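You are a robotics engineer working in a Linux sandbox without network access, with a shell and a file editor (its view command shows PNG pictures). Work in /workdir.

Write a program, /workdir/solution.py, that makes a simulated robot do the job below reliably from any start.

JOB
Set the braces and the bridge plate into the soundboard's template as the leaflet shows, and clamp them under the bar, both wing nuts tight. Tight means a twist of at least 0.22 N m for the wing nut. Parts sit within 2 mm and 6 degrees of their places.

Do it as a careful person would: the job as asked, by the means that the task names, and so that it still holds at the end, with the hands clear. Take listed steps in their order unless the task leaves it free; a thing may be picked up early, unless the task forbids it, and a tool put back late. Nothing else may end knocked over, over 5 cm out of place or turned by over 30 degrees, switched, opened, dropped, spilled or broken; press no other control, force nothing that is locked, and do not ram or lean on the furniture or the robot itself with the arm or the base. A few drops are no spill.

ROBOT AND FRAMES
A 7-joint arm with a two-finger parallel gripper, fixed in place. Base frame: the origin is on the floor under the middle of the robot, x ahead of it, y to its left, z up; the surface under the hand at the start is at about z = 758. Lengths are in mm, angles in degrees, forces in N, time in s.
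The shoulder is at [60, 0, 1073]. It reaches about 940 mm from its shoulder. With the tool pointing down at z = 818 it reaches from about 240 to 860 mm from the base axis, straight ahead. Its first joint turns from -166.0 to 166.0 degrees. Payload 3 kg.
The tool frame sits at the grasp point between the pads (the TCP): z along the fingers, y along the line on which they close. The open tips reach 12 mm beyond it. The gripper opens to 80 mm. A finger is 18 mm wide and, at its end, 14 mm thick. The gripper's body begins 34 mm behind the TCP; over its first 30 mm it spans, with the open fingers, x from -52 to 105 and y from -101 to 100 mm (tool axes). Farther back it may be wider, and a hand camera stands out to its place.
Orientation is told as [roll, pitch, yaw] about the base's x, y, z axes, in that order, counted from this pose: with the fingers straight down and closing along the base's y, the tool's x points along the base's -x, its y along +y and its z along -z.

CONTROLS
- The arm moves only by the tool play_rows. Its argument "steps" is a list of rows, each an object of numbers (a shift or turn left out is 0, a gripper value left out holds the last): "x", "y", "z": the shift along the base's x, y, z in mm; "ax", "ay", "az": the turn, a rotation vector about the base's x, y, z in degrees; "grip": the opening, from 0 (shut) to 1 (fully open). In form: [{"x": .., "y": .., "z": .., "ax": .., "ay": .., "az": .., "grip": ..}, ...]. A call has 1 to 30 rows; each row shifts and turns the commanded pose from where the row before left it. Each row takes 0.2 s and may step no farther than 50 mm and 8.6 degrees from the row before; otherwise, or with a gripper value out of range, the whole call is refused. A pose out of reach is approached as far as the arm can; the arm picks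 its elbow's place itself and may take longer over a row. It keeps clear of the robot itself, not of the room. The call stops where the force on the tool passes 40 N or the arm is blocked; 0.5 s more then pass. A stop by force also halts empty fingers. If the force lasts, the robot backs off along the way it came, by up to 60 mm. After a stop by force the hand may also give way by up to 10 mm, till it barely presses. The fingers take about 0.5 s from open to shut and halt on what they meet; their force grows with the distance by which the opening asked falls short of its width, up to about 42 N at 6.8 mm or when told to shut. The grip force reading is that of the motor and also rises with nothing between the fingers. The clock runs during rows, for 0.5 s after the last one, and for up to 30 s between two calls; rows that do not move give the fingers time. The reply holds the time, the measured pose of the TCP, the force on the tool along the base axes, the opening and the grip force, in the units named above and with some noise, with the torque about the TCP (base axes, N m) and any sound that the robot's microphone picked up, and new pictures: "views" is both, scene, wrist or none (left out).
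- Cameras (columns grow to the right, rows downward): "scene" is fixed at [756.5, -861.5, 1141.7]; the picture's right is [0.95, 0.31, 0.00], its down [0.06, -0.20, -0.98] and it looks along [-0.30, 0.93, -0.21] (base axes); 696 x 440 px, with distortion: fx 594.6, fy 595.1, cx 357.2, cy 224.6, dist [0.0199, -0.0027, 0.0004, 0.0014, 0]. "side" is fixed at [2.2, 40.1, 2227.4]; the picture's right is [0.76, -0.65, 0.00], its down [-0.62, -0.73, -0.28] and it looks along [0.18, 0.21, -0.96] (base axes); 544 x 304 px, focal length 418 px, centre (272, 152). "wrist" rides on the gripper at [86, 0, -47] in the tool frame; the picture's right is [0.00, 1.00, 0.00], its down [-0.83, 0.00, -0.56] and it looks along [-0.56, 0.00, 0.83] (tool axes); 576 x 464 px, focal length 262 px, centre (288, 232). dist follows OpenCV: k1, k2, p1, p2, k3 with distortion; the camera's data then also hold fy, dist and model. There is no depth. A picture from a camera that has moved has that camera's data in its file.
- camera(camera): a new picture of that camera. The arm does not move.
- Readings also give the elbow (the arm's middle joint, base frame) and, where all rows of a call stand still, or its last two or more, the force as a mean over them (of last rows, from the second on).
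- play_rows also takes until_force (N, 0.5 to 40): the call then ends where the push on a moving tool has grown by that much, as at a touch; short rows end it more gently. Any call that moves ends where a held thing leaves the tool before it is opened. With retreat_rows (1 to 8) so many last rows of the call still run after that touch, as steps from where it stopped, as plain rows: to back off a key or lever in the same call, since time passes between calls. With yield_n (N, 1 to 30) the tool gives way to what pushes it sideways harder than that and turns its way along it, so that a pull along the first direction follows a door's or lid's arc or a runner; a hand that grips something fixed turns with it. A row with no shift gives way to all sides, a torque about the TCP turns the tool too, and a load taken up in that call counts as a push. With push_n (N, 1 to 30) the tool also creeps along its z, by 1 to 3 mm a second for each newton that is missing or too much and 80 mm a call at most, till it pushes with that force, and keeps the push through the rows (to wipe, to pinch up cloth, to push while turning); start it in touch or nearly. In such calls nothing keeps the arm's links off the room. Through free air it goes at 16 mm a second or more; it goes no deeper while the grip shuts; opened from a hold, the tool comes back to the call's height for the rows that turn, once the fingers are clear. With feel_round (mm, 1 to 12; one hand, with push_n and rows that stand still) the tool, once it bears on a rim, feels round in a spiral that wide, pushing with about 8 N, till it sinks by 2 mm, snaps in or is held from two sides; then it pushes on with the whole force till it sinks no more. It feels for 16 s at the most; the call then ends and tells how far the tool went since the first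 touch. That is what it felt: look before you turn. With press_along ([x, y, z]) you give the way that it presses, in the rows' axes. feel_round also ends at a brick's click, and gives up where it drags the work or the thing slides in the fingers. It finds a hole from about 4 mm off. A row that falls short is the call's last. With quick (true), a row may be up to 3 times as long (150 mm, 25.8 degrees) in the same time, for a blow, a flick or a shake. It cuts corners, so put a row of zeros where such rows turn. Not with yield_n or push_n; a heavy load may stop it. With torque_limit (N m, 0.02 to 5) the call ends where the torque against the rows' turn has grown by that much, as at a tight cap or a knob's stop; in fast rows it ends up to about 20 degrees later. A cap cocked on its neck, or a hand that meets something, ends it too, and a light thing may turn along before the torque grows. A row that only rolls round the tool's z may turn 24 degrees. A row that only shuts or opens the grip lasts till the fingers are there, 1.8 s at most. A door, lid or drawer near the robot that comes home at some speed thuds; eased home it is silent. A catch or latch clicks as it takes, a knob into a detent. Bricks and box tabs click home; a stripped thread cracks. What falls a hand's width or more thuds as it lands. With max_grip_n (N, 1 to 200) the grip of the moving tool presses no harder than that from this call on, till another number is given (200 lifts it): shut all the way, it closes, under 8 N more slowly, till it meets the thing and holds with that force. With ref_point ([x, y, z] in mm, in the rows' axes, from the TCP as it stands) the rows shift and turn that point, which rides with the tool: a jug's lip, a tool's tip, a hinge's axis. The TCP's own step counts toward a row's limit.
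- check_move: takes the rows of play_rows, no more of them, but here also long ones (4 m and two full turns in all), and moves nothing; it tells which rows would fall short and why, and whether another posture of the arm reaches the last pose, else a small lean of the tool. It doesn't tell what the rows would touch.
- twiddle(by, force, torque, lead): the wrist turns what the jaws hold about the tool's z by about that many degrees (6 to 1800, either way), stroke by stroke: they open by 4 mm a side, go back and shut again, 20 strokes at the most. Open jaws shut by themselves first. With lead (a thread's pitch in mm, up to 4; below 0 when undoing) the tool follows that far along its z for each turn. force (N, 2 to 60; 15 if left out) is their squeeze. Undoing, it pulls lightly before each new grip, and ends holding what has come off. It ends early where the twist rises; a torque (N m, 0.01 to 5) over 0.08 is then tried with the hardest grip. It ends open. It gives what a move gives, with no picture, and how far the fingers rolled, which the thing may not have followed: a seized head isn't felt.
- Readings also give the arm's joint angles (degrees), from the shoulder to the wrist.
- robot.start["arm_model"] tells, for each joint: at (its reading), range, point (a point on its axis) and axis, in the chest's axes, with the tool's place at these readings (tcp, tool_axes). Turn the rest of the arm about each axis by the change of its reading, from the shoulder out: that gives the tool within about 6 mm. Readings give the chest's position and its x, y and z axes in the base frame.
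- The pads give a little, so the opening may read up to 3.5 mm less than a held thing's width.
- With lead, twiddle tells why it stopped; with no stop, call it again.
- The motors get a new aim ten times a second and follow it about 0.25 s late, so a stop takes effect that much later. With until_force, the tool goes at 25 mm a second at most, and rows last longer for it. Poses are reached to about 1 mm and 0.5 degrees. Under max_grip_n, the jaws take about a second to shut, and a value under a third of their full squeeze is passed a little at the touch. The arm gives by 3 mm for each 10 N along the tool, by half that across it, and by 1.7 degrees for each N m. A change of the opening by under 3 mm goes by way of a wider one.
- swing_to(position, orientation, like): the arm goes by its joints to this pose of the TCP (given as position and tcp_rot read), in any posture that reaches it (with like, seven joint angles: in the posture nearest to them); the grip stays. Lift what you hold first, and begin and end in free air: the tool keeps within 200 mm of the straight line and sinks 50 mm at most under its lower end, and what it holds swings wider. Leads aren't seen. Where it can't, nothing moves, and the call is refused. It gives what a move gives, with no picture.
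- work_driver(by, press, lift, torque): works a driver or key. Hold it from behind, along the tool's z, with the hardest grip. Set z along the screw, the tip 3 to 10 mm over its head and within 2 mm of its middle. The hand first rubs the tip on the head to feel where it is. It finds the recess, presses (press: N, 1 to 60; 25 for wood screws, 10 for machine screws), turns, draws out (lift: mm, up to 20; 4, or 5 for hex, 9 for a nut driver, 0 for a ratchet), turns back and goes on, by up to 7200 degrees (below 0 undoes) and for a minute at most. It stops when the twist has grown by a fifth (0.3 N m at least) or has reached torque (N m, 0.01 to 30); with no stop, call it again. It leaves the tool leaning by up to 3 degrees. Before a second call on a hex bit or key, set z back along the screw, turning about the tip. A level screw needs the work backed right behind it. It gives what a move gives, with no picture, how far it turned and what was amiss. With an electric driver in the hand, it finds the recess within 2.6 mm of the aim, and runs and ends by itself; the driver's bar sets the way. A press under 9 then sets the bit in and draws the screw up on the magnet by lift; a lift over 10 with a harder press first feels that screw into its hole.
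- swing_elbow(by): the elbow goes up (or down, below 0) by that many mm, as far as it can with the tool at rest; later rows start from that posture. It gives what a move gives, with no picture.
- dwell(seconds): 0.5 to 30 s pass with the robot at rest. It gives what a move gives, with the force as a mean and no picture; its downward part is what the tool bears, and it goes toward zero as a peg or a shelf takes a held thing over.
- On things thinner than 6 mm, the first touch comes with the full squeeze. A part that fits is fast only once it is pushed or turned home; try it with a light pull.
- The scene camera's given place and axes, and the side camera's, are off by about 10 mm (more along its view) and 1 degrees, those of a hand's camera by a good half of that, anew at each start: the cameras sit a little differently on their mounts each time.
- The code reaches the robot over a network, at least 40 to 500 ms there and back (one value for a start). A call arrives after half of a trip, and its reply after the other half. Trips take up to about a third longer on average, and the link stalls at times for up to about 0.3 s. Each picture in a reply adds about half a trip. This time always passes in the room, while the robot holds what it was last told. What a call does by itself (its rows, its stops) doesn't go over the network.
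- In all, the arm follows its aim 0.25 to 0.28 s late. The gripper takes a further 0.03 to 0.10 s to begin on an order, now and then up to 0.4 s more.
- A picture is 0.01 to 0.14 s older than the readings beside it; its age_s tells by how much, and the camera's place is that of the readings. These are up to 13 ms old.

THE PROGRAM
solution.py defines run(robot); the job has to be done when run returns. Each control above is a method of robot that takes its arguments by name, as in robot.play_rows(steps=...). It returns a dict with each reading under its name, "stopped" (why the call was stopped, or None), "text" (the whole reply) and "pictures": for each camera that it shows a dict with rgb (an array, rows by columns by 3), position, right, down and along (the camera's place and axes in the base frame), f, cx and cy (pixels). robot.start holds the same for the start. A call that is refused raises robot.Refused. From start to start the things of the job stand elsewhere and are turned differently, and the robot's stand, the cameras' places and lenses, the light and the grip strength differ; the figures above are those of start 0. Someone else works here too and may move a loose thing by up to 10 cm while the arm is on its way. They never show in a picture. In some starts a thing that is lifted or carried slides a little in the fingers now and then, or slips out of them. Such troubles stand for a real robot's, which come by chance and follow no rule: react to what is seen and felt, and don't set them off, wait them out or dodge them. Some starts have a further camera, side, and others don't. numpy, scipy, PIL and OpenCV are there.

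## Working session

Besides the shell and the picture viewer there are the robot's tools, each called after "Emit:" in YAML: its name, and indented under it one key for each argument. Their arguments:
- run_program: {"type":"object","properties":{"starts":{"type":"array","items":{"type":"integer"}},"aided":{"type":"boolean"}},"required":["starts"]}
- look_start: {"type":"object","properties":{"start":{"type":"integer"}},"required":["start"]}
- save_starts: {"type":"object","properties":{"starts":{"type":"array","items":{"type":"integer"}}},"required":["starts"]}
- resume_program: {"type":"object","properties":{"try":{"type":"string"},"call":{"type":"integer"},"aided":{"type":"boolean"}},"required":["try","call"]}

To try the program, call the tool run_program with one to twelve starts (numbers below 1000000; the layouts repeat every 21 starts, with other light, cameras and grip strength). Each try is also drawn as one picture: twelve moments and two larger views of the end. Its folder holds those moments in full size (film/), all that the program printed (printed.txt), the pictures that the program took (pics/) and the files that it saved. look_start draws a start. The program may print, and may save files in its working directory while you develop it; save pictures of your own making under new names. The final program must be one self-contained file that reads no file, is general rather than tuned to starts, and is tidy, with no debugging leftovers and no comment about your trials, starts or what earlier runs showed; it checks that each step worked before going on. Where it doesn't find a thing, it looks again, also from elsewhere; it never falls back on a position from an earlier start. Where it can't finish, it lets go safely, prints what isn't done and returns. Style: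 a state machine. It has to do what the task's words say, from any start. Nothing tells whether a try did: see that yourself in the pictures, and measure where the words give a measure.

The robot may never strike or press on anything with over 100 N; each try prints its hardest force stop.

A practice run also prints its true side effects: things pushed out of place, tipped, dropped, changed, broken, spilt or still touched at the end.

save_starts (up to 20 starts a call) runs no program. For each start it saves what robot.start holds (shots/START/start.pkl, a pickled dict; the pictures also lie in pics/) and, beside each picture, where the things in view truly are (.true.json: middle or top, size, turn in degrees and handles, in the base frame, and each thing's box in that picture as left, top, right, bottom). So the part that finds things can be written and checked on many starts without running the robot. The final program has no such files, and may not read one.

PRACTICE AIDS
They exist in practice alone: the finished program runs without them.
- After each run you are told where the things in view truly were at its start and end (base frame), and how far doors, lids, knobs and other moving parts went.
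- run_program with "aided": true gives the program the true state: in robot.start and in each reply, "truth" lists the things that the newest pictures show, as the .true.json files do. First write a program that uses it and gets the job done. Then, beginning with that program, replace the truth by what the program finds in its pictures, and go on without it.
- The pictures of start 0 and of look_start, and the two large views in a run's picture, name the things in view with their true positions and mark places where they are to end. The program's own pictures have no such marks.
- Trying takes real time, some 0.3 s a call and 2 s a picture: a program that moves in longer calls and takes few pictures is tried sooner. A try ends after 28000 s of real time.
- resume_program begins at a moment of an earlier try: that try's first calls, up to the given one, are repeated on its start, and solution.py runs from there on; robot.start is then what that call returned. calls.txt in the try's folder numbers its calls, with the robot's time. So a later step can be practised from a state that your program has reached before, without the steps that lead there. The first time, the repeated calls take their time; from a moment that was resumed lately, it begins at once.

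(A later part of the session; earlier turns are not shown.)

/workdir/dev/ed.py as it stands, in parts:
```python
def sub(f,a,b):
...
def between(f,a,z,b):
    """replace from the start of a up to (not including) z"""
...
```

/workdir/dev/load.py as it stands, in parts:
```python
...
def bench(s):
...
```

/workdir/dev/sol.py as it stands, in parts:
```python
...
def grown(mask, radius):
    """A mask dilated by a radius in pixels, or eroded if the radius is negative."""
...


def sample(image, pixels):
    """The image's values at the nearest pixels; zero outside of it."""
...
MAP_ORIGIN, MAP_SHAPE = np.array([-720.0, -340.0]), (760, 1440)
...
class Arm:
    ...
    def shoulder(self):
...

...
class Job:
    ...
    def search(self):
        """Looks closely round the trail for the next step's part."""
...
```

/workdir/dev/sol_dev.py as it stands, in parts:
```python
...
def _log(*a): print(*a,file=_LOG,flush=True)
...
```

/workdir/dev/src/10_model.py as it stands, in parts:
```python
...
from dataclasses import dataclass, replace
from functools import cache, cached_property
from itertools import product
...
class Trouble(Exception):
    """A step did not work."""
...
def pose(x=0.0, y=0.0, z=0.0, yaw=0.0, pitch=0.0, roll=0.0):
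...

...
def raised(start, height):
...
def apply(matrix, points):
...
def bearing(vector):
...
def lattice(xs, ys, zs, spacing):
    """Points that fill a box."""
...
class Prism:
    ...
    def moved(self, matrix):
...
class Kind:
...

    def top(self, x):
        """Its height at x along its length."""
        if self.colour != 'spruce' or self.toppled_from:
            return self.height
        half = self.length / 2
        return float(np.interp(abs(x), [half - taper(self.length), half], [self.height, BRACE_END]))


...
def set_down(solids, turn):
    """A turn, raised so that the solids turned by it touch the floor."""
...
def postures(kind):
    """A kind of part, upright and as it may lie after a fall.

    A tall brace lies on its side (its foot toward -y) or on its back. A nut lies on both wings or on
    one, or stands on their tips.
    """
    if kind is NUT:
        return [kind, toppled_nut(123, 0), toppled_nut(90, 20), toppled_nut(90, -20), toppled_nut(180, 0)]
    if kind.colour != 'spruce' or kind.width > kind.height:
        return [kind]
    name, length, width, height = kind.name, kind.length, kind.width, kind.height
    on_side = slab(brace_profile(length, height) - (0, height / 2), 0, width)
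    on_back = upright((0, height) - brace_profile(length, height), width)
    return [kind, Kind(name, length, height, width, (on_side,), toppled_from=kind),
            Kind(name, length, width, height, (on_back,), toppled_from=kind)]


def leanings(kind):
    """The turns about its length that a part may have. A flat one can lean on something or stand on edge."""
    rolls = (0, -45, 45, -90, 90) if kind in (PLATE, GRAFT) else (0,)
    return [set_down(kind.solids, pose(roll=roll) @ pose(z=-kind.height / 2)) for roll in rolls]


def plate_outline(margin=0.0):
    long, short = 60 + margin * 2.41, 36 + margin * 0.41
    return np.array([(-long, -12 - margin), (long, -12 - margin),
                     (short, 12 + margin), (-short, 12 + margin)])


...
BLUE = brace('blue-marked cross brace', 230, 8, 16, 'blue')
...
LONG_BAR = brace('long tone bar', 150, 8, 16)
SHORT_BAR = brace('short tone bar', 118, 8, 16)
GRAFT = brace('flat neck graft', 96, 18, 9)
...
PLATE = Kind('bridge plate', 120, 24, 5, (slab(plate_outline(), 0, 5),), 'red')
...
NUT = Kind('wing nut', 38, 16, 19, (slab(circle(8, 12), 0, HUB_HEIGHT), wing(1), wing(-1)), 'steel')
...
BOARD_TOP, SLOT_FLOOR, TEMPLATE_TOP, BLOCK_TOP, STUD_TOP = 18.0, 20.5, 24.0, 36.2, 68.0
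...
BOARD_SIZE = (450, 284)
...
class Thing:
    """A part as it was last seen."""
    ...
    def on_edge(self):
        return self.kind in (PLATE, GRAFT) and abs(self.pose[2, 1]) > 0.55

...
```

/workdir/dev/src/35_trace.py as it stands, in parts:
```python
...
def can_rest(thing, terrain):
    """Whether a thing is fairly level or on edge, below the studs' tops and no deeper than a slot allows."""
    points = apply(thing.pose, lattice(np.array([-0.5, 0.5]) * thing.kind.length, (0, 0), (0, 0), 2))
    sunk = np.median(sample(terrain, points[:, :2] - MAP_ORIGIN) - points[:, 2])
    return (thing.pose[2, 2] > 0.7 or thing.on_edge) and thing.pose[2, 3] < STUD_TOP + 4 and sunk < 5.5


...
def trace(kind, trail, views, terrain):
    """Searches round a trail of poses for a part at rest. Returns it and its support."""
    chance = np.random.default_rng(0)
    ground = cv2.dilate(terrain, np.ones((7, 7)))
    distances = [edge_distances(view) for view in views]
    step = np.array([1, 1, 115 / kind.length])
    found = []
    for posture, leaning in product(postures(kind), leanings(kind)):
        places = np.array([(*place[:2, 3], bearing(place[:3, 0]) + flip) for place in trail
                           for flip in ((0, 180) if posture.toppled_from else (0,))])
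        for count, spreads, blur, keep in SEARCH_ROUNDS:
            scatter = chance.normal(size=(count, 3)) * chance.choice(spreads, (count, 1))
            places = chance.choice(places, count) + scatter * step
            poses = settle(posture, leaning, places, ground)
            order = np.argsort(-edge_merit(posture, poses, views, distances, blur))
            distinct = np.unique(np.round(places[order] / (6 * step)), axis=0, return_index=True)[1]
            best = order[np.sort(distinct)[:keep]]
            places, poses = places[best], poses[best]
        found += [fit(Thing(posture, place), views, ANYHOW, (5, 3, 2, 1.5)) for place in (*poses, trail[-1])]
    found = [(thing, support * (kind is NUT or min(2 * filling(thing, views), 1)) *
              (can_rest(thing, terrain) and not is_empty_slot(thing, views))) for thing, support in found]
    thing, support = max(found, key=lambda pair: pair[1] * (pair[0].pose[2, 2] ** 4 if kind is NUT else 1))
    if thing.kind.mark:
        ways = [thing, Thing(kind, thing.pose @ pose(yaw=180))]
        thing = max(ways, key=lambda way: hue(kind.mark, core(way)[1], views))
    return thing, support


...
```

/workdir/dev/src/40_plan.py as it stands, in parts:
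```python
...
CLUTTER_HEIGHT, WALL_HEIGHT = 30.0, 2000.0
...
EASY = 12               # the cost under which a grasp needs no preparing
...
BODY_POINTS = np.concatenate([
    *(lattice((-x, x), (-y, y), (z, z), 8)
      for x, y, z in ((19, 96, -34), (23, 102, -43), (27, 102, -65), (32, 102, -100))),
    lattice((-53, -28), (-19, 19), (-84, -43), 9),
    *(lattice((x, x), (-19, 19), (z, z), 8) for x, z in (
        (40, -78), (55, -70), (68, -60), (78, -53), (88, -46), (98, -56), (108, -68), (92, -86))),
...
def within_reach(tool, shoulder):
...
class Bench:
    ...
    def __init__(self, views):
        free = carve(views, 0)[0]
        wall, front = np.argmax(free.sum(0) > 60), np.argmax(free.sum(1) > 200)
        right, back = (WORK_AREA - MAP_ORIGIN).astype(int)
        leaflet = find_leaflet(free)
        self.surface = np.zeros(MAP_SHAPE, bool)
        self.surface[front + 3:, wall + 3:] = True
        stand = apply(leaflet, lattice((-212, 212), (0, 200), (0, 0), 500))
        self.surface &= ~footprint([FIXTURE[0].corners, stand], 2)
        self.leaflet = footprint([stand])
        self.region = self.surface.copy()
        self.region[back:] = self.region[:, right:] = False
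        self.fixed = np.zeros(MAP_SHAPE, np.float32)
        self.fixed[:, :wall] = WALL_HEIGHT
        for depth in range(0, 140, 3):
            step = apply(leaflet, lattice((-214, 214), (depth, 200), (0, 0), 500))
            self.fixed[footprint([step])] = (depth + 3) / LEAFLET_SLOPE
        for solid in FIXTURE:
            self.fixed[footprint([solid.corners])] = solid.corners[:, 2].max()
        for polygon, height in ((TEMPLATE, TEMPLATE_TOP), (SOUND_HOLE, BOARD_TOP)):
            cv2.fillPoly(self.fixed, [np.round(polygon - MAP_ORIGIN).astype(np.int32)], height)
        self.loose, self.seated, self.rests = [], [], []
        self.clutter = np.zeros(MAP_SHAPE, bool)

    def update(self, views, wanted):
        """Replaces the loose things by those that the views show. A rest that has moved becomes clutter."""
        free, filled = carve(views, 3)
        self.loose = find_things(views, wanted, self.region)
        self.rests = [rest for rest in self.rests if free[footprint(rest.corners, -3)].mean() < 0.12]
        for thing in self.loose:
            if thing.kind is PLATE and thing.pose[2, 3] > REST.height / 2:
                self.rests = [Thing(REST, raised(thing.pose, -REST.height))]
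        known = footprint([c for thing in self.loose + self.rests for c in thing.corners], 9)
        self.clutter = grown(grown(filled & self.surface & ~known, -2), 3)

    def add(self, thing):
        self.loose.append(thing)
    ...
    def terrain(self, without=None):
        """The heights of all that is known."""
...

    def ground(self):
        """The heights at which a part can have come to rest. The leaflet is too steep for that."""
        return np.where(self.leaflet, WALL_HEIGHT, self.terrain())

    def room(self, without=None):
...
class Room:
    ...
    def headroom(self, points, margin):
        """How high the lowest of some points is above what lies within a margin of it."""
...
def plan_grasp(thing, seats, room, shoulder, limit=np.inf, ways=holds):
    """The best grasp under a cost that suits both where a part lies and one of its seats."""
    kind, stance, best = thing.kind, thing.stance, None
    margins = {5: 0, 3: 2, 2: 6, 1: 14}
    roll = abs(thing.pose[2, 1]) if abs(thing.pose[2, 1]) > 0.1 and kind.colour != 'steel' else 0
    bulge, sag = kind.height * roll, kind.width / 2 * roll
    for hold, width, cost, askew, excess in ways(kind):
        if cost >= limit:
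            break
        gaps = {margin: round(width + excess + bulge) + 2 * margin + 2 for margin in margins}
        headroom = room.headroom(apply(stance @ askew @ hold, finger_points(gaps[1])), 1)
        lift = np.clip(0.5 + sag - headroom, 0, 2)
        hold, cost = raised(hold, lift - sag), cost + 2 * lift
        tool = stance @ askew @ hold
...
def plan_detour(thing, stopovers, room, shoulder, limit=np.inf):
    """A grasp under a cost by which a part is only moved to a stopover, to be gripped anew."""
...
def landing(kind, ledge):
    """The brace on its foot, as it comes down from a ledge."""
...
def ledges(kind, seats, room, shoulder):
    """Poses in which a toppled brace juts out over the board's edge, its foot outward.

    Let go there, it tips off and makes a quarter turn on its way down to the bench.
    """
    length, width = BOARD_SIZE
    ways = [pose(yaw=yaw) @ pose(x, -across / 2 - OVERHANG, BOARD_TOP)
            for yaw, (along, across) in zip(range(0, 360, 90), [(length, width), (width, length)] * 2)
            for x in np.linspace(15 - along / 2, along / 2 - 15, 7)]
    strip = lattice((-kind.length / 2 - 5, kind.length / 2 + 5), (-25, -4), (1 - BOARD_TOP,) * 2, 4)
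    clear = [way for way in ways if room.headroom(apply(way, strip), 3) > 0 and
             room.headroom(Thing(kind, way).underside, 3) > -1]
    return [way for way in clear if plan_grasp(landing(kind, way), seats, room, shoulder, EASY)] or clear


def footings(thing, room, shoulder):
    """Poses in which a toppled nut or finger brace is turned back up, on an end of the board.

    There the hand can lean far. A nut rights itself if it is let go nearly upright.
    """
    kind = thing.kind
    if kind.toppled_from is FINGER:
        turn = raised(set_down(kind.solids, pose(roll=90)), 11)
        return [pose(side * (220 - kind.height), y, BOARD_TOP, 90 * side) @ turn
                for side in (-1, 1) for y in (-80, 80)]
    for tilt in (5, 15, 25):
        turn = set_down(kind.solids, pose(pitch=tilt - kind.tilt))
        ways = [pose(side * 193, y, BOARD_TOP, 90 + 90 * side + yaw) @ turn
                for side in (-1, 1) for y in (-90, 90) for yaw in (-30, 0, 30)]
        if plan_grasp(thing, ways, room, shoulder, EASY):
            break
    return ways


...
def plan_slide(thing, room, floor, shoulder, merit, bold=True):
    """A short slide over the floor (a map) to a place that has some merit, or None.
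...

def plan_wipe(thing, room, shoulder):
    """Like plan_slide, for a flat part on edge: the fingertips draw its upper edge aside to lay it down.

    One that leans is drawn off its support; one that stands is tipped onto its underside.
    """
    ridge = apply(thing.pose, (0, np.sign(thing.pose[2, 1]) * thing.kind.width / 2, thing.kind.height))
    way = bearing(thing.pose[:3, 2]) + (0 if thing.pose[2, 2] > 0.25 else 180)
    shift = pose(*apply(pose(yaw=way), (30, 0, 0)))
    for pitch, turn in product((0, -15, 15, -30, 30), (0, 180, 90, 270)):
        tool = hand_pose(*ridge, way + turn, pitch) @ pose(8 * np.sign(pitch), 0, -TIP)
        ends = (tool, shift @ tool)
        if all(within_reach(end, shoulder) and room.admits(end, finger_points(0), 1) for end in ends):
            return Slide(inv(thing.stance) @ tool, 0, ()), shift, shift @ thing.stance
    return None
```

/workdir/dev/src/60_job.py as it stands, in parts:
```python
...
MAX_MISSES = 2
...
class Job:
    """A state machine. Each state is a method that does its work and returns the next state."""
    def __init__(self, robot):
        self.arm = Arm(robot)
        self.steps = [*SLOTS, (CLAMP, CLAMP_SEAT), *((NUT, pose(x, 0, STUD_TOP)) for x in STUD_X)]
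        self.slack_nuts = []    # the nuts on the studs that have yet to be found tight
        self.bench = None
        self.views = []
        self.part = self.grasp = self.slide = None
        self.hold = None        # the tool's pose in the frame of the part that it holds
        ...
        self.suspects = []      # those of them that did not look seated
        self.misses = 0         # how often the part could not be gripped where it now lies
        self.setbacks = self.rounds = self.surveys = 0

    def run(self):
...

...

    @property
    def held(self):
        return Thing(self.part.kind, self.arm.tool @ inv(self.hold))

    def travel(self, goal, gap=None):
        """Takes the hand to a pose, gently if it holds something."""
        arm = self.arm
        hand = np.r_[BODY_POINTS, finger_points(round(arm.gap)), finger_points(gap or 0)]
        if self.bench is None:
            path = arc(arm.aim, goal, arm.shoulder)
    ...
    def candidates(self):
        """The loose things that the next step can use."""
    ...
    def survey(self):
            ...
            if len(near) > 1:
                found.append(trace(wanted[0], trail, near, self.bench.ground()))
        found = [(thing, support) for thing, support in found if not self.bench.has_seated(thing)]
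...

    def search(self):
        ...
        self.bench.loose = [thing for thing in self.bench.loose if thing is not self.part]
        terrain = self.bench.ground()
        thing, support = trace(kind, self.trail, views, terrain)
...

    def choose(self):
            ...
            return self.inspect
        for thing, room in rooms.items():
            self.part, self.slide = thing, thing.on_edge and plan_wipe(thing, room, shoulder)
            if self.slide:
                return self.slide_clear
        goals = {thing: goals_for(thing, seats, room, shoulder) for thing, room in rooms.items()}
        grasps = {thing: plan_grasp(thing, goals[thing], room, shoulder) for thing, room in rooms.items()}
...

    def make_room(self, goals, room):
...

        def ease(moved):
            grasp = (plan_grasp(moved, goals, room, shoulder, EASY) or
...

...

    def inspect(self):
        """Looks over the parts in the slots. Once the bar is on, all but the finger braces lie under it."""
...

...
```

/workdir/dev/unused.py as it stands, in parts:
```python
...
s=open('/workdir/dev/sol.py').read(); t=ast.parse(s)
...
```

View /workdir/dev/t.png

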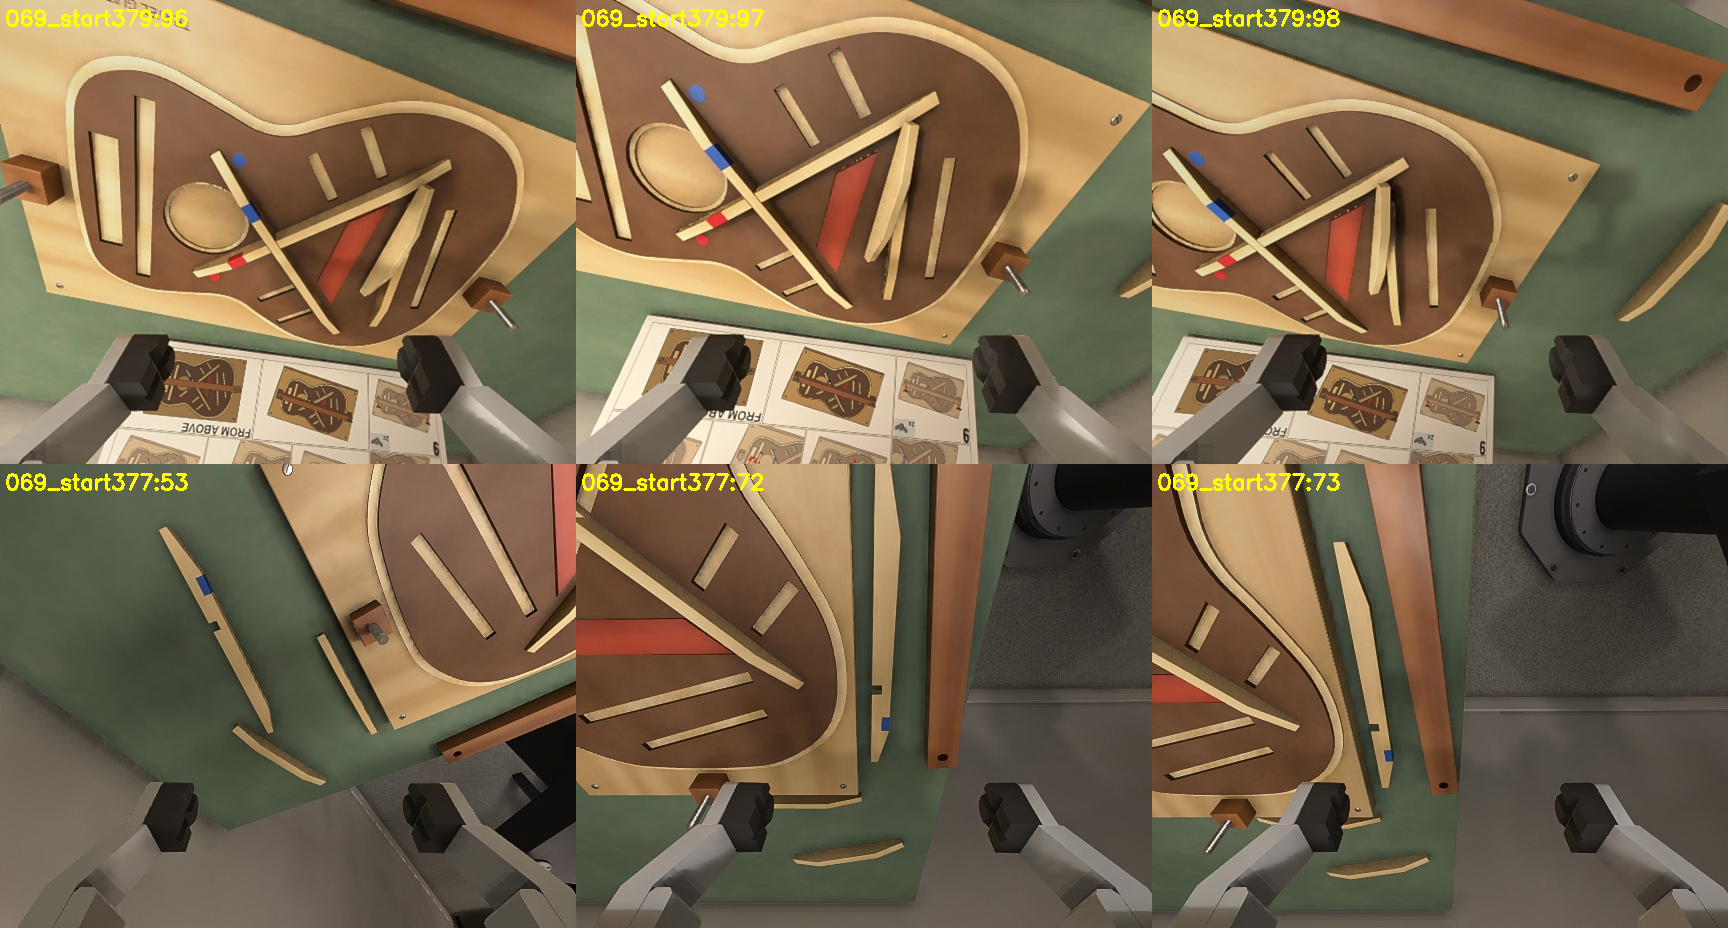

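```bash
cd /workdir; python3 - <<'E'
import glob,re
for f in sorted(glob.glob('runs/069_*/log.txt')):
    L=open(f).read().split('\n'); last=''
    for i,l in enumerate(L):
        if l.startswith('   part'): last=l
        if l.startswith('put_aside') and 'wing' not in l:
            j=next(k for k in range(i,len(L)) if 'trace' in L[k]); low=[x for x in L[i:j] if 'put_aside/lower' in x]
            prev=next(L[k] for k in range(i,0,-1) if 'trace' in L[k]); pp=re.search(r'\] (LYING|ON BACK|) [\d.]+ pics',prev)
            print(f[14:17],l[10:22],'was',pp and pp.group(1),'| hold',re.search(r'grasp \(array\((.*?)\)',last).group(1),'|',re.search(r'\[[^\]]*\]',low[0]).group(0)[:22] if low else '', '|',L[j].split(' to ')[1].split('pics')[0])
E
n=$(grep -n "TROUBLE the hand has no room at the blue" runs/069_start377/log.txt | head -1 | cut -d: -f1); sed -n "$((n-12)),$((n+1))p" runs/069_start377/log.txt | cut -c1-200
```

```text
377 blue-marked  was LYING | hold [71.7 , -0.  , 15.33] | [-0.28  0.62 13.44 -0. | [ -70.  -152.5    0. ] 0 -> [ -70.09 -163.08   -0.4 ] [   0.18   -0.08 -179.93] LYING 0.94 
377 blue-marked  was LYING | hold [30. ,  0. , 14.2] | [ 1.64  0.25 13.54  0. | [-159.16   -1.     25.08] 90 -> [-158.94   -0.48   23.61] [-0.42 -0.01 90.1 ] LYING 0.93 
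377 blue-marked  was LYING | hold [30. ,  0. , 14.2] | [ 0.18 -0.63 12.84  0. | [   0.  -152.5    0. ] 0 -> [   0.47 -166.45   -0.01] [  0.97   0.02 179.49] LYING 0.91 
377 finger brace was LYING | hold [ 6.7 , -0.  , 17.33] | [-0.72  0.76 12.86  0. | [320.53 -39.3    0.71] -90 -> [319.51 -38.4   -0.19] [ -0.5   -0.06 -89.32] LYING 0.91 
377 finger brace was LYING | hold [ 0. ,  0. , 14.2] | [ 0.86  0.45 13.96  0. | [320.9  -39.98   0.53] -90 -> [320.49 -39.87  -0.32] [ -0.44   0.   -89.38] LYING 0.91 
377 finger brace was LYING | hold [ 0.  ,  2.04, 15.67] | [-0.1  -0.02  8.   -0. | [211.98 -79.49  30.58] 90 -> [215.68 -79.58  17.65] [-0.3   0.04 90.13]  0.83 
378 long tone ba was LYING | hold [ 0. ,  0. , 14.2] | [-1.4   0.79 13.85 -0. | [ 210.  -152.5    0. ] 0 -> [ 208.91 -148.24   -0.39] [1.49 0.13 1.64]  0.87 
378 short tone b was LYING | hold [18.36, -0.  , 16.21] | [ 0.64  0.83 13.06  0. | [ 210.  -152.5    0. ] 0 -> [ 209.92 -154.34    0.04] [   0.45   -0.09 -179.32] LYING 0.82 
378 short tone b was LYING | hold [-40.  ,  -1.45,  14.2 ] | [-0.41  1.7  14.17 -0. | [-320.47  -38.89    0.59] -180 -> [-324.    -36.58   -0.1 ] [ -1.53  -0.02 177.13] LYING 0.82 
378 short tone b was LYING | hold [ 0. ,  0. , 14.2] | [ 0.17  0.7  13.59 -0. | [210.  152.5   0. ] 180 -> [210.69 150.16   0.05] [ -0.17  -0.11 179.98]  0.85 
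378 finger brace was LYING | hold [ 0. ,  0. , 14.2] | [-0.22  0.41 14.47 -0. | [-319.73  -41.17    1.54] -180 -> [-320.56  -41.02   -0.04] [  -1.69   -0.03 -179.76] LYING 0.84 
378 finger brace was LYING | hold [ 0.  ,  2.04, 15.42] | [-0.96  0.55  8.91  0. | [212.18 -79.34  32.11] 90 -> [215.37 -78.33  17.61] [ 0.1  -0.22 89.94]  0.61 
379 red-marked c was LYING | hold [ 0. ,  0. , 14.2] | [ 0.81 -0.24 13.13  0. | [235.5   84.67   0.  ] 90 -> [234.81  84.7   -0.13] [-0.16  0.06 89.9 ]  0.9 
379 long tone ba was LYING | hold [ 0. ,  0. , 14.2] | [-0.8   0.4  12.32  0. | [-210.  -152.5    0. ] 0 -> [-210.06 -152.13   -0.36] [ 0.29 -0.16 -0.22]  0.92 
380 short tone b was LYING | hold [ 0. ,  0. , 14.2] | [ 1.01  0.1  13.66  0. | [-235.5 -127.     0. ] -90 -> [-231.08 -126.11   -0.62] [  0.85   0.04 -87.92]  0.92 
380 finger brace was  | hold [10. ,  0. , 14.2] | [-0.39  1.   13.93  0. | [-320.46  -39.07    0.9 ] 90 -> [-320.18  -38.97   -0.43] [ 0.49  0.36 90.22]  0.93 
380 wide shoulde was LYING | hold [ 0. ,  0. , 14.2] | [-0.07  0.31 13.28  0. | [-235.5 -127.     0. ] -90 -> [-238.53 -128.58   -0.3 ] [  0.08   0.09 -91.31]  0.94 
381 blue-marked  was LYING | hold [ 0. ,  0. , 14.2] | [ 0.01  0.35 14.29  0. | [-235.5 -127.     0. ] -90 -> [-247.19 -126.39   -0.29] [-0.01 -0.16 89.84] LYING 0.91 
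381 blue-marked  was LYING | hold [-35. ,   0. ,  14.2] | [ 0.79 -0.26 13.92 -0. | [-235.5 -127.     0. ] -90 -> [-249.12 -126.94    0.13] [ 0.88 -0.07 89.8 ] LYING 0.94 
381 blue-marked  was LYING | hold [-30. ,   0. ,  14.2] | [-0.71  0.9  13.79  0. | [-235.5 -127.     0. ] -90 -> [-234.27 -126.31    0.27] [-0.62 -0.04 90.05]  0.85 
381 long tone ba was LYING | hold [-15.  ,   0.  ,  13.28] | [-0.26  0.55 13.85 -0. | [-235.5 -127.     0. ] -90 -> [-234.28 -126.9     0.07] [-1.98  0.02 90.28] LYING 0.75 
381 long tone ba was LYING | hold [-30. ,   0. ,  14.2] | [ 0.01 -0.1  16.76  0. | [-235.5 -127.     0. ] -90 -> [-238.61 -126.8     0.02] [-2.66 -0.1  89.02] LYING 0.85 
381 long tone ba was LYING | hold [-30. ,   0. ,  14.2] | [ 0.07  0.18 14.53  0. | [-235.5 -127.     0. ] -90 -> [-231.35 -127.71   -0.19] [  0.53   0.15 -88.84]  0.92 
381 finger brace was LYING | hold [ 0. , -3. , 14.2] | [ 0.02 -0.18 12.68 -0. | [-319.96  -40.3     0.03] 0 -> [-320.45  -40.95   -0.15] [-1.3   0.65 -0.75] LYING 0.92 
381 finger brace was LYING | hold [ 0. ,  0. , 14.2] | [-0.22  0.57 12.93 -0. | [-320.27  -89.38    0.76] -180 -> [-319.74  -87.86    0.07] [  -3.31   -0.12 -179.47] LYING 0.75 
381 finger brace was LYING | hold [ 0.  ,  2.04, 15.37] | [ 0.17  0.08  6.75  0. | [213.02 -79.77  30.06] 90 -> [215.34 -79.89  17.48] [ 0.22  0.08 87.38]  0.63 
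381 finger brace was LYING | hold [ 0. ,  0. , 14.2] | [-0.33  0.18 12.74  0. | [-320.59  -89.52    0.17] -180 -> [-319.94  -89.62   -0.14] [  -2.56    0.63 -179.77] LYING 0.78 
381 finger brace was LYING | hold [ 0.  ,  2.04, 15.89] | [ 0.94  0.57  6.12  0. | [212.89 -79.12  27.91] 90 -> [216.46 -77.8   17.34] [-0.76 -0.74 90.17]  0.76 
381 finger brace was  | hold [-0.  , -2.17, 16.39] | [-1.06 -0.81 11.32 -0. | [-214.07  -80.36   33.88] -90 -> [-216.34  -76.98   17.56] [  1.22   0.16 -90.79]  0.72 
382 blue-marked  was LYING | hold [ 0. ,  0. , 14.2] | [-0.22  0.44 14.64  0. | [210.  152.5   0. ] 180 -> [209.91 167.31  -0.99] [ 0.94  0.02 -1.01] LYING 0.95 
382 blue-marked  was LYING | hold [ 5. ,  0. , 14.2] | [ 0.19 -0.54 13.09 -0. | [-210.  -152.5    0. ] 0 -> [-209.12 -166.47   -0.27] [  0.21   0.19 179.74] LYING 0.94 
382 blue-marked  was LYING | hold [45. ,  0. , 14.2] | [-0.1   0.49 13.26 -0. | [210.  152.5   0. ] 180 -> [210.02 165.64  -0.52] [-0.01 -0.06  0.03] LYING 0.94 
382 blue-marked  was LYING | hold [30. ,  0. , 14.2] | [-0.91  0.84 13.93 -0. | [-210.  -152.5    0. ] 0 -> [-210.45 -166.91   -0.49] [   0.46    0.05 -179.89] LYING 0.94 
382 blue-marked  was LYING | hold [45. ,  0. , 14.2] | [-0.11  0.92 13.54  0. | [210.  152.5   0. ] 180 -> [209.74 152.9   -0.96] [0.55 0.12 1.92]  0.88 
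382 long tone ba was LYING | hold [ 0. ,  0. , 14.2] | [ 0.06 -0.07 12.99  0. | [235.5 127.    0. ] 90 -> [232.35 127.39  -0.16] [ 0.84 -0.02 88.21]  0.9 
382 finger brace was  | hold [-0.  , -2.17, 16.23] | [ 0.27  0.04 12.78 -0. | [213.19 -79.95  35.28] 90 -> [218.7  -78.19  17.37] [-0.55  0.3  93.32]  0.78 
382 finger brace was LYING | hold [-0.  , -2.17, 14.79] | [ 0.59  0.24 12.14  0. | [212.39 -79.32  35.33] 90 -> [258.04 -84.04  -0.34] [-0.43 -0.07 88.83] LYING 0.91 
382 finger brace was LYING | hold [ 5. ,  0. , 14.2] | [ 0.33 -0.25 12.82  0. | [-319.84  -39.88    1.05] -180 -> [-319.68  -39.76   -0.31] [  -0.12    0.15 -179.74] LYING 0.93 
382 finger brace was LYING | hold [ 0.  ,  2.04, 15.76] | [ 0.15  0.05  8.02  0. | [212.94 -81.08  30.24] 90 -> [217.08 -79.7   17.81] [-0.27  0.23 90.22]  0.84 
382 flat neck gr was  | hold [-20.  ,   0.  ,  13.21] | [-0.52  0.19 12.81  0. | [-320.61  -40.55    0.35] 90 -> [-320.57  -40.95    0.36] [ 0.43 -0.46 88.54]  0.81 
   play take/come_down/correct {'until_force': 5}  [ 0.17 -0.47 -0.03  0.14  0.12  0.03] F [0.28 0.28 0.7 ] T [0.0, 0.02, -0.01] gap 28.0
   play take/grip {'max_grip_n': 200}  [ 0.17 -0.47 -0.03  0.14  0.12  0.03] F [-0.01 -0.2   0.14] T [-0.02, -0.01, -0.04] gap 15.4
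carry blue-marked cross brace t 685.6 pic 83
put_aside blue-marked cross brace t 693.8 pic 83
   play put_aside/lower {'until_force': 3} in row 8: TOUCH [ 0.18 -0.63 12.84  0.16  0.02 -0.08] F [-0.71  0.57  0.4 ] T [-0.03, 0.02, 0.03] gap 15.4
search blue-marked cross brace t 701.2 pic 83
   trace blue-marked  from [   0.  -152.5    0. ] to [   0.  -152.5    0. ] 0 -> [   0.47 -166.45   -0.01] [  0.97   0.02 179.49] LYING 0.91 pics [83, 84, 85]
choose blue-marked cross brace t 711.3 pic 86
inspect blue-marked cross brace t 711.3 pic 86
   fit inspect/shows_seated/fit_in_seat bridge plate [-0.42  0.16 -0.31  0.03  0.14  0.65] 0.89 pics [86, 87, 88, 89]
   fit inspect/shows_seated/fit_in_seat red-marked c [-0.31 -0.2  -0.5   0.36 -0.02  0.03] 0.92 pics [86, 87, 88, 89]
choose blue-marked cross brace t 731.0 pic 90
  TROUBLE the hand has no room at the blue-marked cross brace
recover blue-marked cross brace t 731.0 pic 90
```

```bash
cd /workdir; python3 - <<'E'
import sys; sys.path.insert(0,'dev')
from ed import *
between('10_model.py','def leanings(kind):','def plate_outline','''def leanings(kind):
    """The turns about its length that a part may have: it can lean on something, a flat one stand on edge."""
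    rolls = (0, -45, 45, -90, 90) if kind.is_flat else (0, -45, 45) if kind.can_lean else (0,)
    return [set_down(kind.solids, pose(roll=roll) @ pose(z=-kind.height / 2)) for roll in rolls]


''')
sub('10_model.py','''    def top(self, x):''','''    @property
    def can_lean(self):
        return self.colour in ('spruce', 'red') and not self.toppled_from

    @property
    def is_flat(self):
        return self.can_lean and self.width > self.height

    def top(self, x):''')
sub('10_model.py',"    if kind.colour != 'spruce' or kind.width > kind.height:","    if kind.colour != 'spruce' or kind.is_flat:")
sub('10_model.py',"return self.kind in (PLATE, GRAFT) and abs","return self.kind.can_lean and abs")
sub('35_trace.py',"    for posture, leaning in product(postures(kind), leanings(kind)):","    for posture, leaning in [(posture, turn) for posture in postures(kind) for turn in leanings(posture)]:")
sub('35_trace.py',"    return (thing.pose[2, 2] > 0.7 or thing.on_edge) and thing.pose[2, 3] < STUD_TOP + 4 and sunk < 5.5",
"""    steepest = min(turn[2, 2] for turn in leanings(thing.kind)) - 0.3
    return thing.pose[2, 2] > steepest and thing.pose[2, 3] < STUD_TOP + 4 and sunk < 5.5""")
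sub('35_trace.py','is fairly level or on edge, below','is not too steep, below')
between('40_plan.py','def plan_wipe','    shift = pose(*apply(pose(yaw=way)','''def plan_wipe(thing, room, shoulder):
    """Like plan_slide, for a part on edge: the fingertips draw its upper edge aside until it comes down."""
    side = np.sign(thing.pose[2, 1]) * thing.kind.width / 2
    ridge, foot = apply(thing.pose, [(0, side, thing.kind.height), (0, -side, 0)])
    way = bearing(foot - ridge)
''')
sub('40_plan.py','''    kind, stance, best = thing.kind, thing.stance, None
''','''    kind, stance, best = thing.kind, thing.stance, None
    if thing.on_edge and kind.is_flat:
        return None
''')
sub('60_job.py','''        for thing, room in rooms.items():
            self.part, self.slide = thing, thing.on_edge and plan_wipe(thing, room, shoulder)
            if self.slide:
                return self.slide_clear
''','')
between('60_job.py','        def ease(moved):','    def inspect','''        def ease(moved, bound=EASY):
            grasp = (plan_grasp(moved, goals, room, shoulder, bound) or
                     has_fallen and plan_detour(moved, stopovers, room, shoulder, bound))
            return grasp and bound - grasp.cost

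        def gain(moved, least):
            places = np.array([part.pose[:2, 3], moved.pose[:2, 3]])
            before, after = norm(places - shoulder[:2], axis=1) - sample(room.elbowroom, places - MAP_ORIGIN)
            return max(before - after - least, 0)

        limit = self.grasp.cost if self.grasp else np.inf
        self.grasp = plan_detour(part, stopovers, room, shoulder, limit) or self.grasp
        if self.grasp and has_fallen and self.misses < MAX_MISSES:
            return self.take
        self.slide = (part.on_edge and plan_wipe(part, room, shoulder) or
                      plan_slide(part, room, floor, shoulder, ease, bold=not self.grasp or self.setbacks > 0))
        if not self.slide and self.grasp:
            return self.take
        for merit in (partial(gain, least=45), partial(gain, least=15), partial(ease, bound=2 * EASY)):
            self.slide = self.slide or plan_slide(part, room, floor, shoulder, merit)
        if not self.slide:
            raise Trouble(f'the hand has no room at the {part.kind.name}')
        return self.slide_clear

''')
sub('10_model.py','from functools import cache, cached_property','from functools import cache, cached_property, partial')
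sub('60_job.py','''        self.misses = 0
        self.trail += line''','''        self.misses = 0
        self.in_doubt |= part.on_edge and part.pose[2, 3] > BOARD_TOP + 1
        self.trail += line''') if 0 else None
# the other job's things
sub('40_plan.py','''        self.clutter = np.zeros(MAP_SHAPE, bool)

''','''        self.clutter = np.zeros(MAP_SHAPE, bool)
        self.foreign = None     # the clutter that was there from the first: things of another job

''')
sub('40_plan.py','''~known, -2), 3)
''','''~known, -2), 3)
        self.foreign = (grown(self.clutter, 8) if self.foreign is None else self.foreign) & ~grown(known, 12)
''')
sub('40_plan.py','''    def ground(self):
        """The heights at which a part can have come to rest. The leaflet is too steep for that."""
        return np.where(self.leaflet, WALL_HEIGHT, self.terrain())''','''    def ground(self, kind):
        """The heights at which a strayed part is looked for.

        The leaflet is too steep to lie on, and among the other job's things are nuts of another sort.
        """
        return np.where(self.leaflet | self.foreign & (kind is NUT), WALL_HEIGHT, self.terrain())''')
sub('60_job.py',"near, self.bench.ground()))","near, self.bench.ground(wanted[0])))")
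sub('60_job.py',"terrain = self.bench.ground()","terrain = self.bench.ground(kind)")
between('40_plan.py','    length, width = BOARD_SIZE\n    ways = [pose(yaw=yaw)','def footings','''    def is_clear(way, reach):
        strip = lattice((-kind.length / 2 - 5, kind.length / 2 + 5), (-reach, -4), (1 - BOARD_TOP,) * 2, 4)
        return room.headroom(apply(way, strip), 3) > 0 and room.headroom(Thing(kind, way).underside, 3) > -1

    length, width = BOARD_SIZE
    ways = [pose(yaw=yaw) @ pose(x, -across / 2 - OVERHANG, BOARD_TOP)
            for yaw, (along, across) in zip(range(0, 360, 90), [(length, width), (width, length)] * 2)
            for x in np.linspace(15 - along / 2, along / 2 - 15, 7)]
    roomy = [way for way in ways
             if is_clear(way, 55) and plan_grasp(landing(kind, way), seats, room, shoulder, EASY)]
    return roomy or [way for way in ways if is_clear(way, 25)]


''')
E
python3 dev/build.py -; python3 dev/unused.py
cat > dev/tail_x23.py <<'E'
# ledge trials: a brace is laid on its side again and again, and righted with several overhangs
_init=Job.__init__
def __init__(self,robot):
    _init(self,robot); self.rng=np.random.default_rng(); self.count=0; self.trial=None
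Job.__init__=__init__
_choose=Job.choose
def choose(self):
    global OVERHANG
    want=[BLUE,LONG_BAR,SHORT_BAR,None][min(max(self.count-4,0)//4,3)]
    if self.trial and self.candidates():
        t=self.candidates()[0]; ledge=self.trial[-1]; l=inv(ledge)@t.pose
        _log('LEDGE',t.kind.name[:5],*self.trial[:-1],'UP' if not t.kind.toppled_from else 'OVER' if l[0,0]<0 else 'UNDER',round(-l[1,3],1),round(float(t.pose[2,1]),2)); self.trial=None; self.count+=1
        return choose(self)
    if want is None: return self.finish
    self.steps.sort(key=lambda s:s[0] is not want); self.rounds=0; self.in_doubt=False
    OVERHANG=[2.5,3.5,4.5,0.7][self.count%4]
    return _choose(self)
choose.__name__='choose'
Job.choose=choose
_carry=Job.carry
def carry(self):
    if self.grasp.aside: return _carry(self)
    kind=self.part.kind; room=self.bench.room(); arm=self.arm
    for place in (pose(-60,0,TEMPLATE_TOP+8,yaw,0,roll) for yaw in (0,180,20,200) for roll in (30,-30)):
        tool=place@self.hold
        if within_reach(tool,arm.shoulder): break
    tool=raised(tool,max(0,4-room.headroom(apply(tool,BODY_POINTS),5)))
    self.travel(tool); self.let_go(); return self.search
Job.carry=carry
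_let=Job.let_go
def let_go(self):
    seat=self.grasp.seat
    if self.grasp.aside and seat[2,3]==BOARD_TOP:
        l=inv(seat)@self.held.pose; self.trial=(OVERHANG,round(OVERHANG-l[1,3],1),round(l[2,3],1),seat)
    _let(self)
Job.let_go=let_go
E
python3 dev/build.py log x23
```

```text
unused ['__init__']
```

Emit:
run_program:
  starts: [381,382]

```text
start 381: the program ran to its end; ended at 3569 s after 1846 calls; force stops 2, the hardest at 40 N; side effects: none; picture: runs/070_start381/film.png
truly, at the start (base frame, mm): red-marked cross brace middle [192.0, 593.0, 748.0], turned 43.0 degrees; blue-marked cross brace middle [185.0, 660.0, 748.0], turned 51.0 degrees; wide shoulder brace middle [166.0, 721.0, 748.0], turned 33.0 degrees; long tone bar middle [138.0, 816.0, 748.0], turned 45.0 degrees; short tone bar middle [556.0, 190.0, 748.0], turned 47.0 degrees; finger brace middle [468.0, 105.0, 746.0], turned 104.0 degrees; finger brace middle [576.0, 32.0, 746.0], turned -154.0 degrees; finger brace middle [607.0, 121.0, 746.0], turned -155.0 degrees; finger brace middle [751.0, 103.0, 746.0], turned 154.0 degrees; flat neck graft middle [531.0, 217.0, 744.0], turned -127.0 degrees; bridge plate middle [691.0, 193.0, 756.0], turned 41.0 degrees; clamp bar middle [286.0, 314.0, 749.0], turned -43.0 degrees; wing nut middle [732.0, 410.0, 750.0], turned 38.0 degrees; wing nut middle [819.0, 241.0, 750.0], turned -17.0 degrees
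truly, at the end (base frame, mm): red-marked cross brace middle [192.0, 593.0, 748.0], turned 43.0 degrees; blue-marked cross brace middle [311.0, 341.0, 744.0], turned -45.0 degrees; wide shoulder brace middle [166.0, 721.0, 748.0], turned 33.0 degrees; long tone bar middle [325.0, 679.0, 748.0], turned -136.0 degrees; short tone bar middle [623.0, 322.0, 748.0], turned 44.0 degrees; finger brace middle [468.0, 105.0, 746.0], turned 104.0 degrees; finger brace middle [576.0, 32.0, 746.0], turned -154.0 degrees; finger brace middle [607.0, 121.0, 746.0], turned -155.0 degrees; finger brace middle [751.0, 103.0, 746.0], turned 154.0 degrees; flat neck graft middle [531.0, 217.0, 744.0], turned -127.0 degrees; bridge plate middle [691.0, 193.0, 756.0], turned 41.0 degrees; clamp bar middle [286.0, 314.0, 749.0], turned -43.0 degrees; wing nut middle [732.0, 410.0, 750.0], turned 38.0 degrees; wing nut middle [819.0, 241.0, 750.0], turned -17.0 degrees
slide_clear: the blue-marked cross brace is not where it was
slide_clear: the blue-marked cross brace is not where it was
carry: the part has left the hand
carry: the part has left the hand
Not done: short tone bar, long tone bar, blue-marked cross brace, bridge plate, red-marked cross brace, finger brace, finger brace, finger brace, finger brace, flat neck graft, wide shoulder brace, clamp bar, wing nut, wing nut

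start 382: the program ran to its end; ended at 7205 s after 3179 calls; force stops 1, the hardest at 40 N; side effects: none; picture: runs/070_start382/film.png
truly, at the start (base frame, mm): red-marked cross brace middle [187.0, 668.0, 748.0], turned 44.0 degrees; blue-marked cross brace middle [162.0, 698.0, 748.0], turned 41.0 degrees; wide shoulder brace middle [115.0, 797.0, 748.0], turned 72.0 degrees; long tone bar middle [15.0, 644.0, 748.0], turned -129.0 degrees; short tone bar middle [701.0, 92.0, 748.0], turned -48.0 degrees; finger brace middle [727.0, 352.0, 746.0], turned 174.0 degrees; finger brace middle [681.0, 531.0, 746.0], turned -144.0 degrees; finger brace middle [504.0, 146.0, 746.0], turned -13.0 degrees; finger brace middle [493.0, 198.0, 746.0], turned 41.0 degrees; flat neck graft middle [594.0, 100.0, 744.0], turned -37.0 degrees; bridge plate middle [629.0, 272.0, 756.0], turned 59.0 degrees; clamp bar middle [245.0, 369.0, 749.0], turned -43.0 degrees; wing nut middle [756.0, 418.0, 750.0], turned -138.0 degrees; wing nut middle [409.0, 169.0, 750.0], turned 18.0 degrees
truly, at the end (base frame, mm): red-marked cross brace middle [187.0, 668.0, 748.0], turned 44.0 degrees; blue-marked cross brace middle [559.0, 324.0, 748.0], turned -133.0 degrees; wide shoulder brace middle [115.0, 797.0, 748.0], turned 72.0 degrees; long tone bar middle [648.0, 449.0, 748.0], turned 134.0 degrees; short tone bar middle [258.0, 685.0, 748.0], turned 45.0 degrees; finger brace middle [727.0, 352.0, 746.0], turned 174.0 degrees; finger brace middle [681.0, 531.0, 746.0], turned -144.0 degrees; finger brace middle [504.0, 146.0, 746.0], turned -13.0 degrees; finger brace middle [493.0, 198.0, 746.0], turned 41.0 degrees; flat neck graft middle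 [594.0, 100.0, 744.0], turned -37.0 degrees; bridge plate middle [629.0, 272.0, 756.0], turned 59.0 degrees; clamp bar middle [245.0, 369.0, 749.0], turned -43.0 degrees; wing nut middle [756.0, 418.0, 750.0], turned -138.0 degrees; wing nut middle [409.0, 169.0, 750.0], turned 18.0 degrees; leaflet middle [520.0, 768.0, 873.0], turned -32.0 degrees
carry: the part has left the hand
carry: the part has left the hand
Not done: short tone bar, long tone bar, blue-marked cross brace, bridge plate, red-marked cross brace, finger brace, finger brace, finger brace, finger brace, flat neck graft, wide shoulder brace, clamp bar, wing nut, wing nut
```

```bash
cd /workdir; grep -h LEDGE runs/070_*/log.txt | sort -k4 -n
```

```text
LEDGE long  0.7 -0.3 0.2 UP 4.3 0.01
LEDGE long  0.7 0.4 0.5 UP 7.7 0.01
LEDGE blue- 0.7 0.6 1.7 OVER 21.4 -0.0
LEDGE blue- 0.7 0.8 0.7 UP 12.0 -0.0
LEDGE blue- 0.7 0.9 0.3 UP 10.7 0.0
LEDGE short 0.7 0.9 1.4 UP 6.6 0.01
LEDGE blue- 0.7 1.0 0.3 OVER 22.2 0.03
LEDGE short 0.7 1.0 0.9 UP 7.7 0.01
LEDGE long  2.5 1.1 0.3 OVER 10.5 -0.06
LEDGE short 2.5 2.1 0.3 UP 4.9 0.01
LEDGE blue- 2.5 2.3 0.3 OVER 20.4 0.01
LEDGE blue- 2.5 2.3 0.4 OVER 20.5 0.02
LEDGE short 2.5 2.3 0.9 UP 8.8 0.03
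LEDGE blue- 2.5 2.4 0.4 UP 3.0 -0.01
LEDGE long  2.5 2.7 0.6 UP 5.1 0.0
LEDGE blue- 2.5 2.8 0.8 UP 4.7 0.01
LEDGE blue- 3.5 3.0 0.8 UP 3.5 0.01
LEDGE blue- 3.5 3.5 1.9 UP 8.6 -0.0
LEDGE blue- 4.5 3.5 -0.1 UP 7.9 0.6
LEDGE long  3.5 3.5 1.3 OVER 10.2 -0.03
LEDGE short 3.5 3.6 0.9 UP 4.0 0.0
LEDGE blue- 3.5 3.8 0.8 OVER 18.8 -0.01
LEDGE blue- 4.5 3.8 0.9 UP 5.0 0.01
LEDGE short 3.5 3.8 0.9 UP 8.1 0.02
LEDGE long  3.5 4.0 0.5 OVER 19.4 0.0
LEDGE long  4.5 4.0 0.7 UP 3.3 0.02
LEDGE short 4.5 4.0 0.2 UP 6.0 0.0
LEDGE blue- 3.5 4.2 1.5 OVER 22.0 0.0
LEDGE blue- 4.5 4.2 0.5 UP 5.4 -0.04
LEDGE short 4.5 4.7 0.7 OVER 19.3 0.0
LEDGE blue- 4.5 4.9 0.7 OVER 20.4 0.0
LEDGE long  4.5 5.0 0.8 OVER 13.0 -0.01
```

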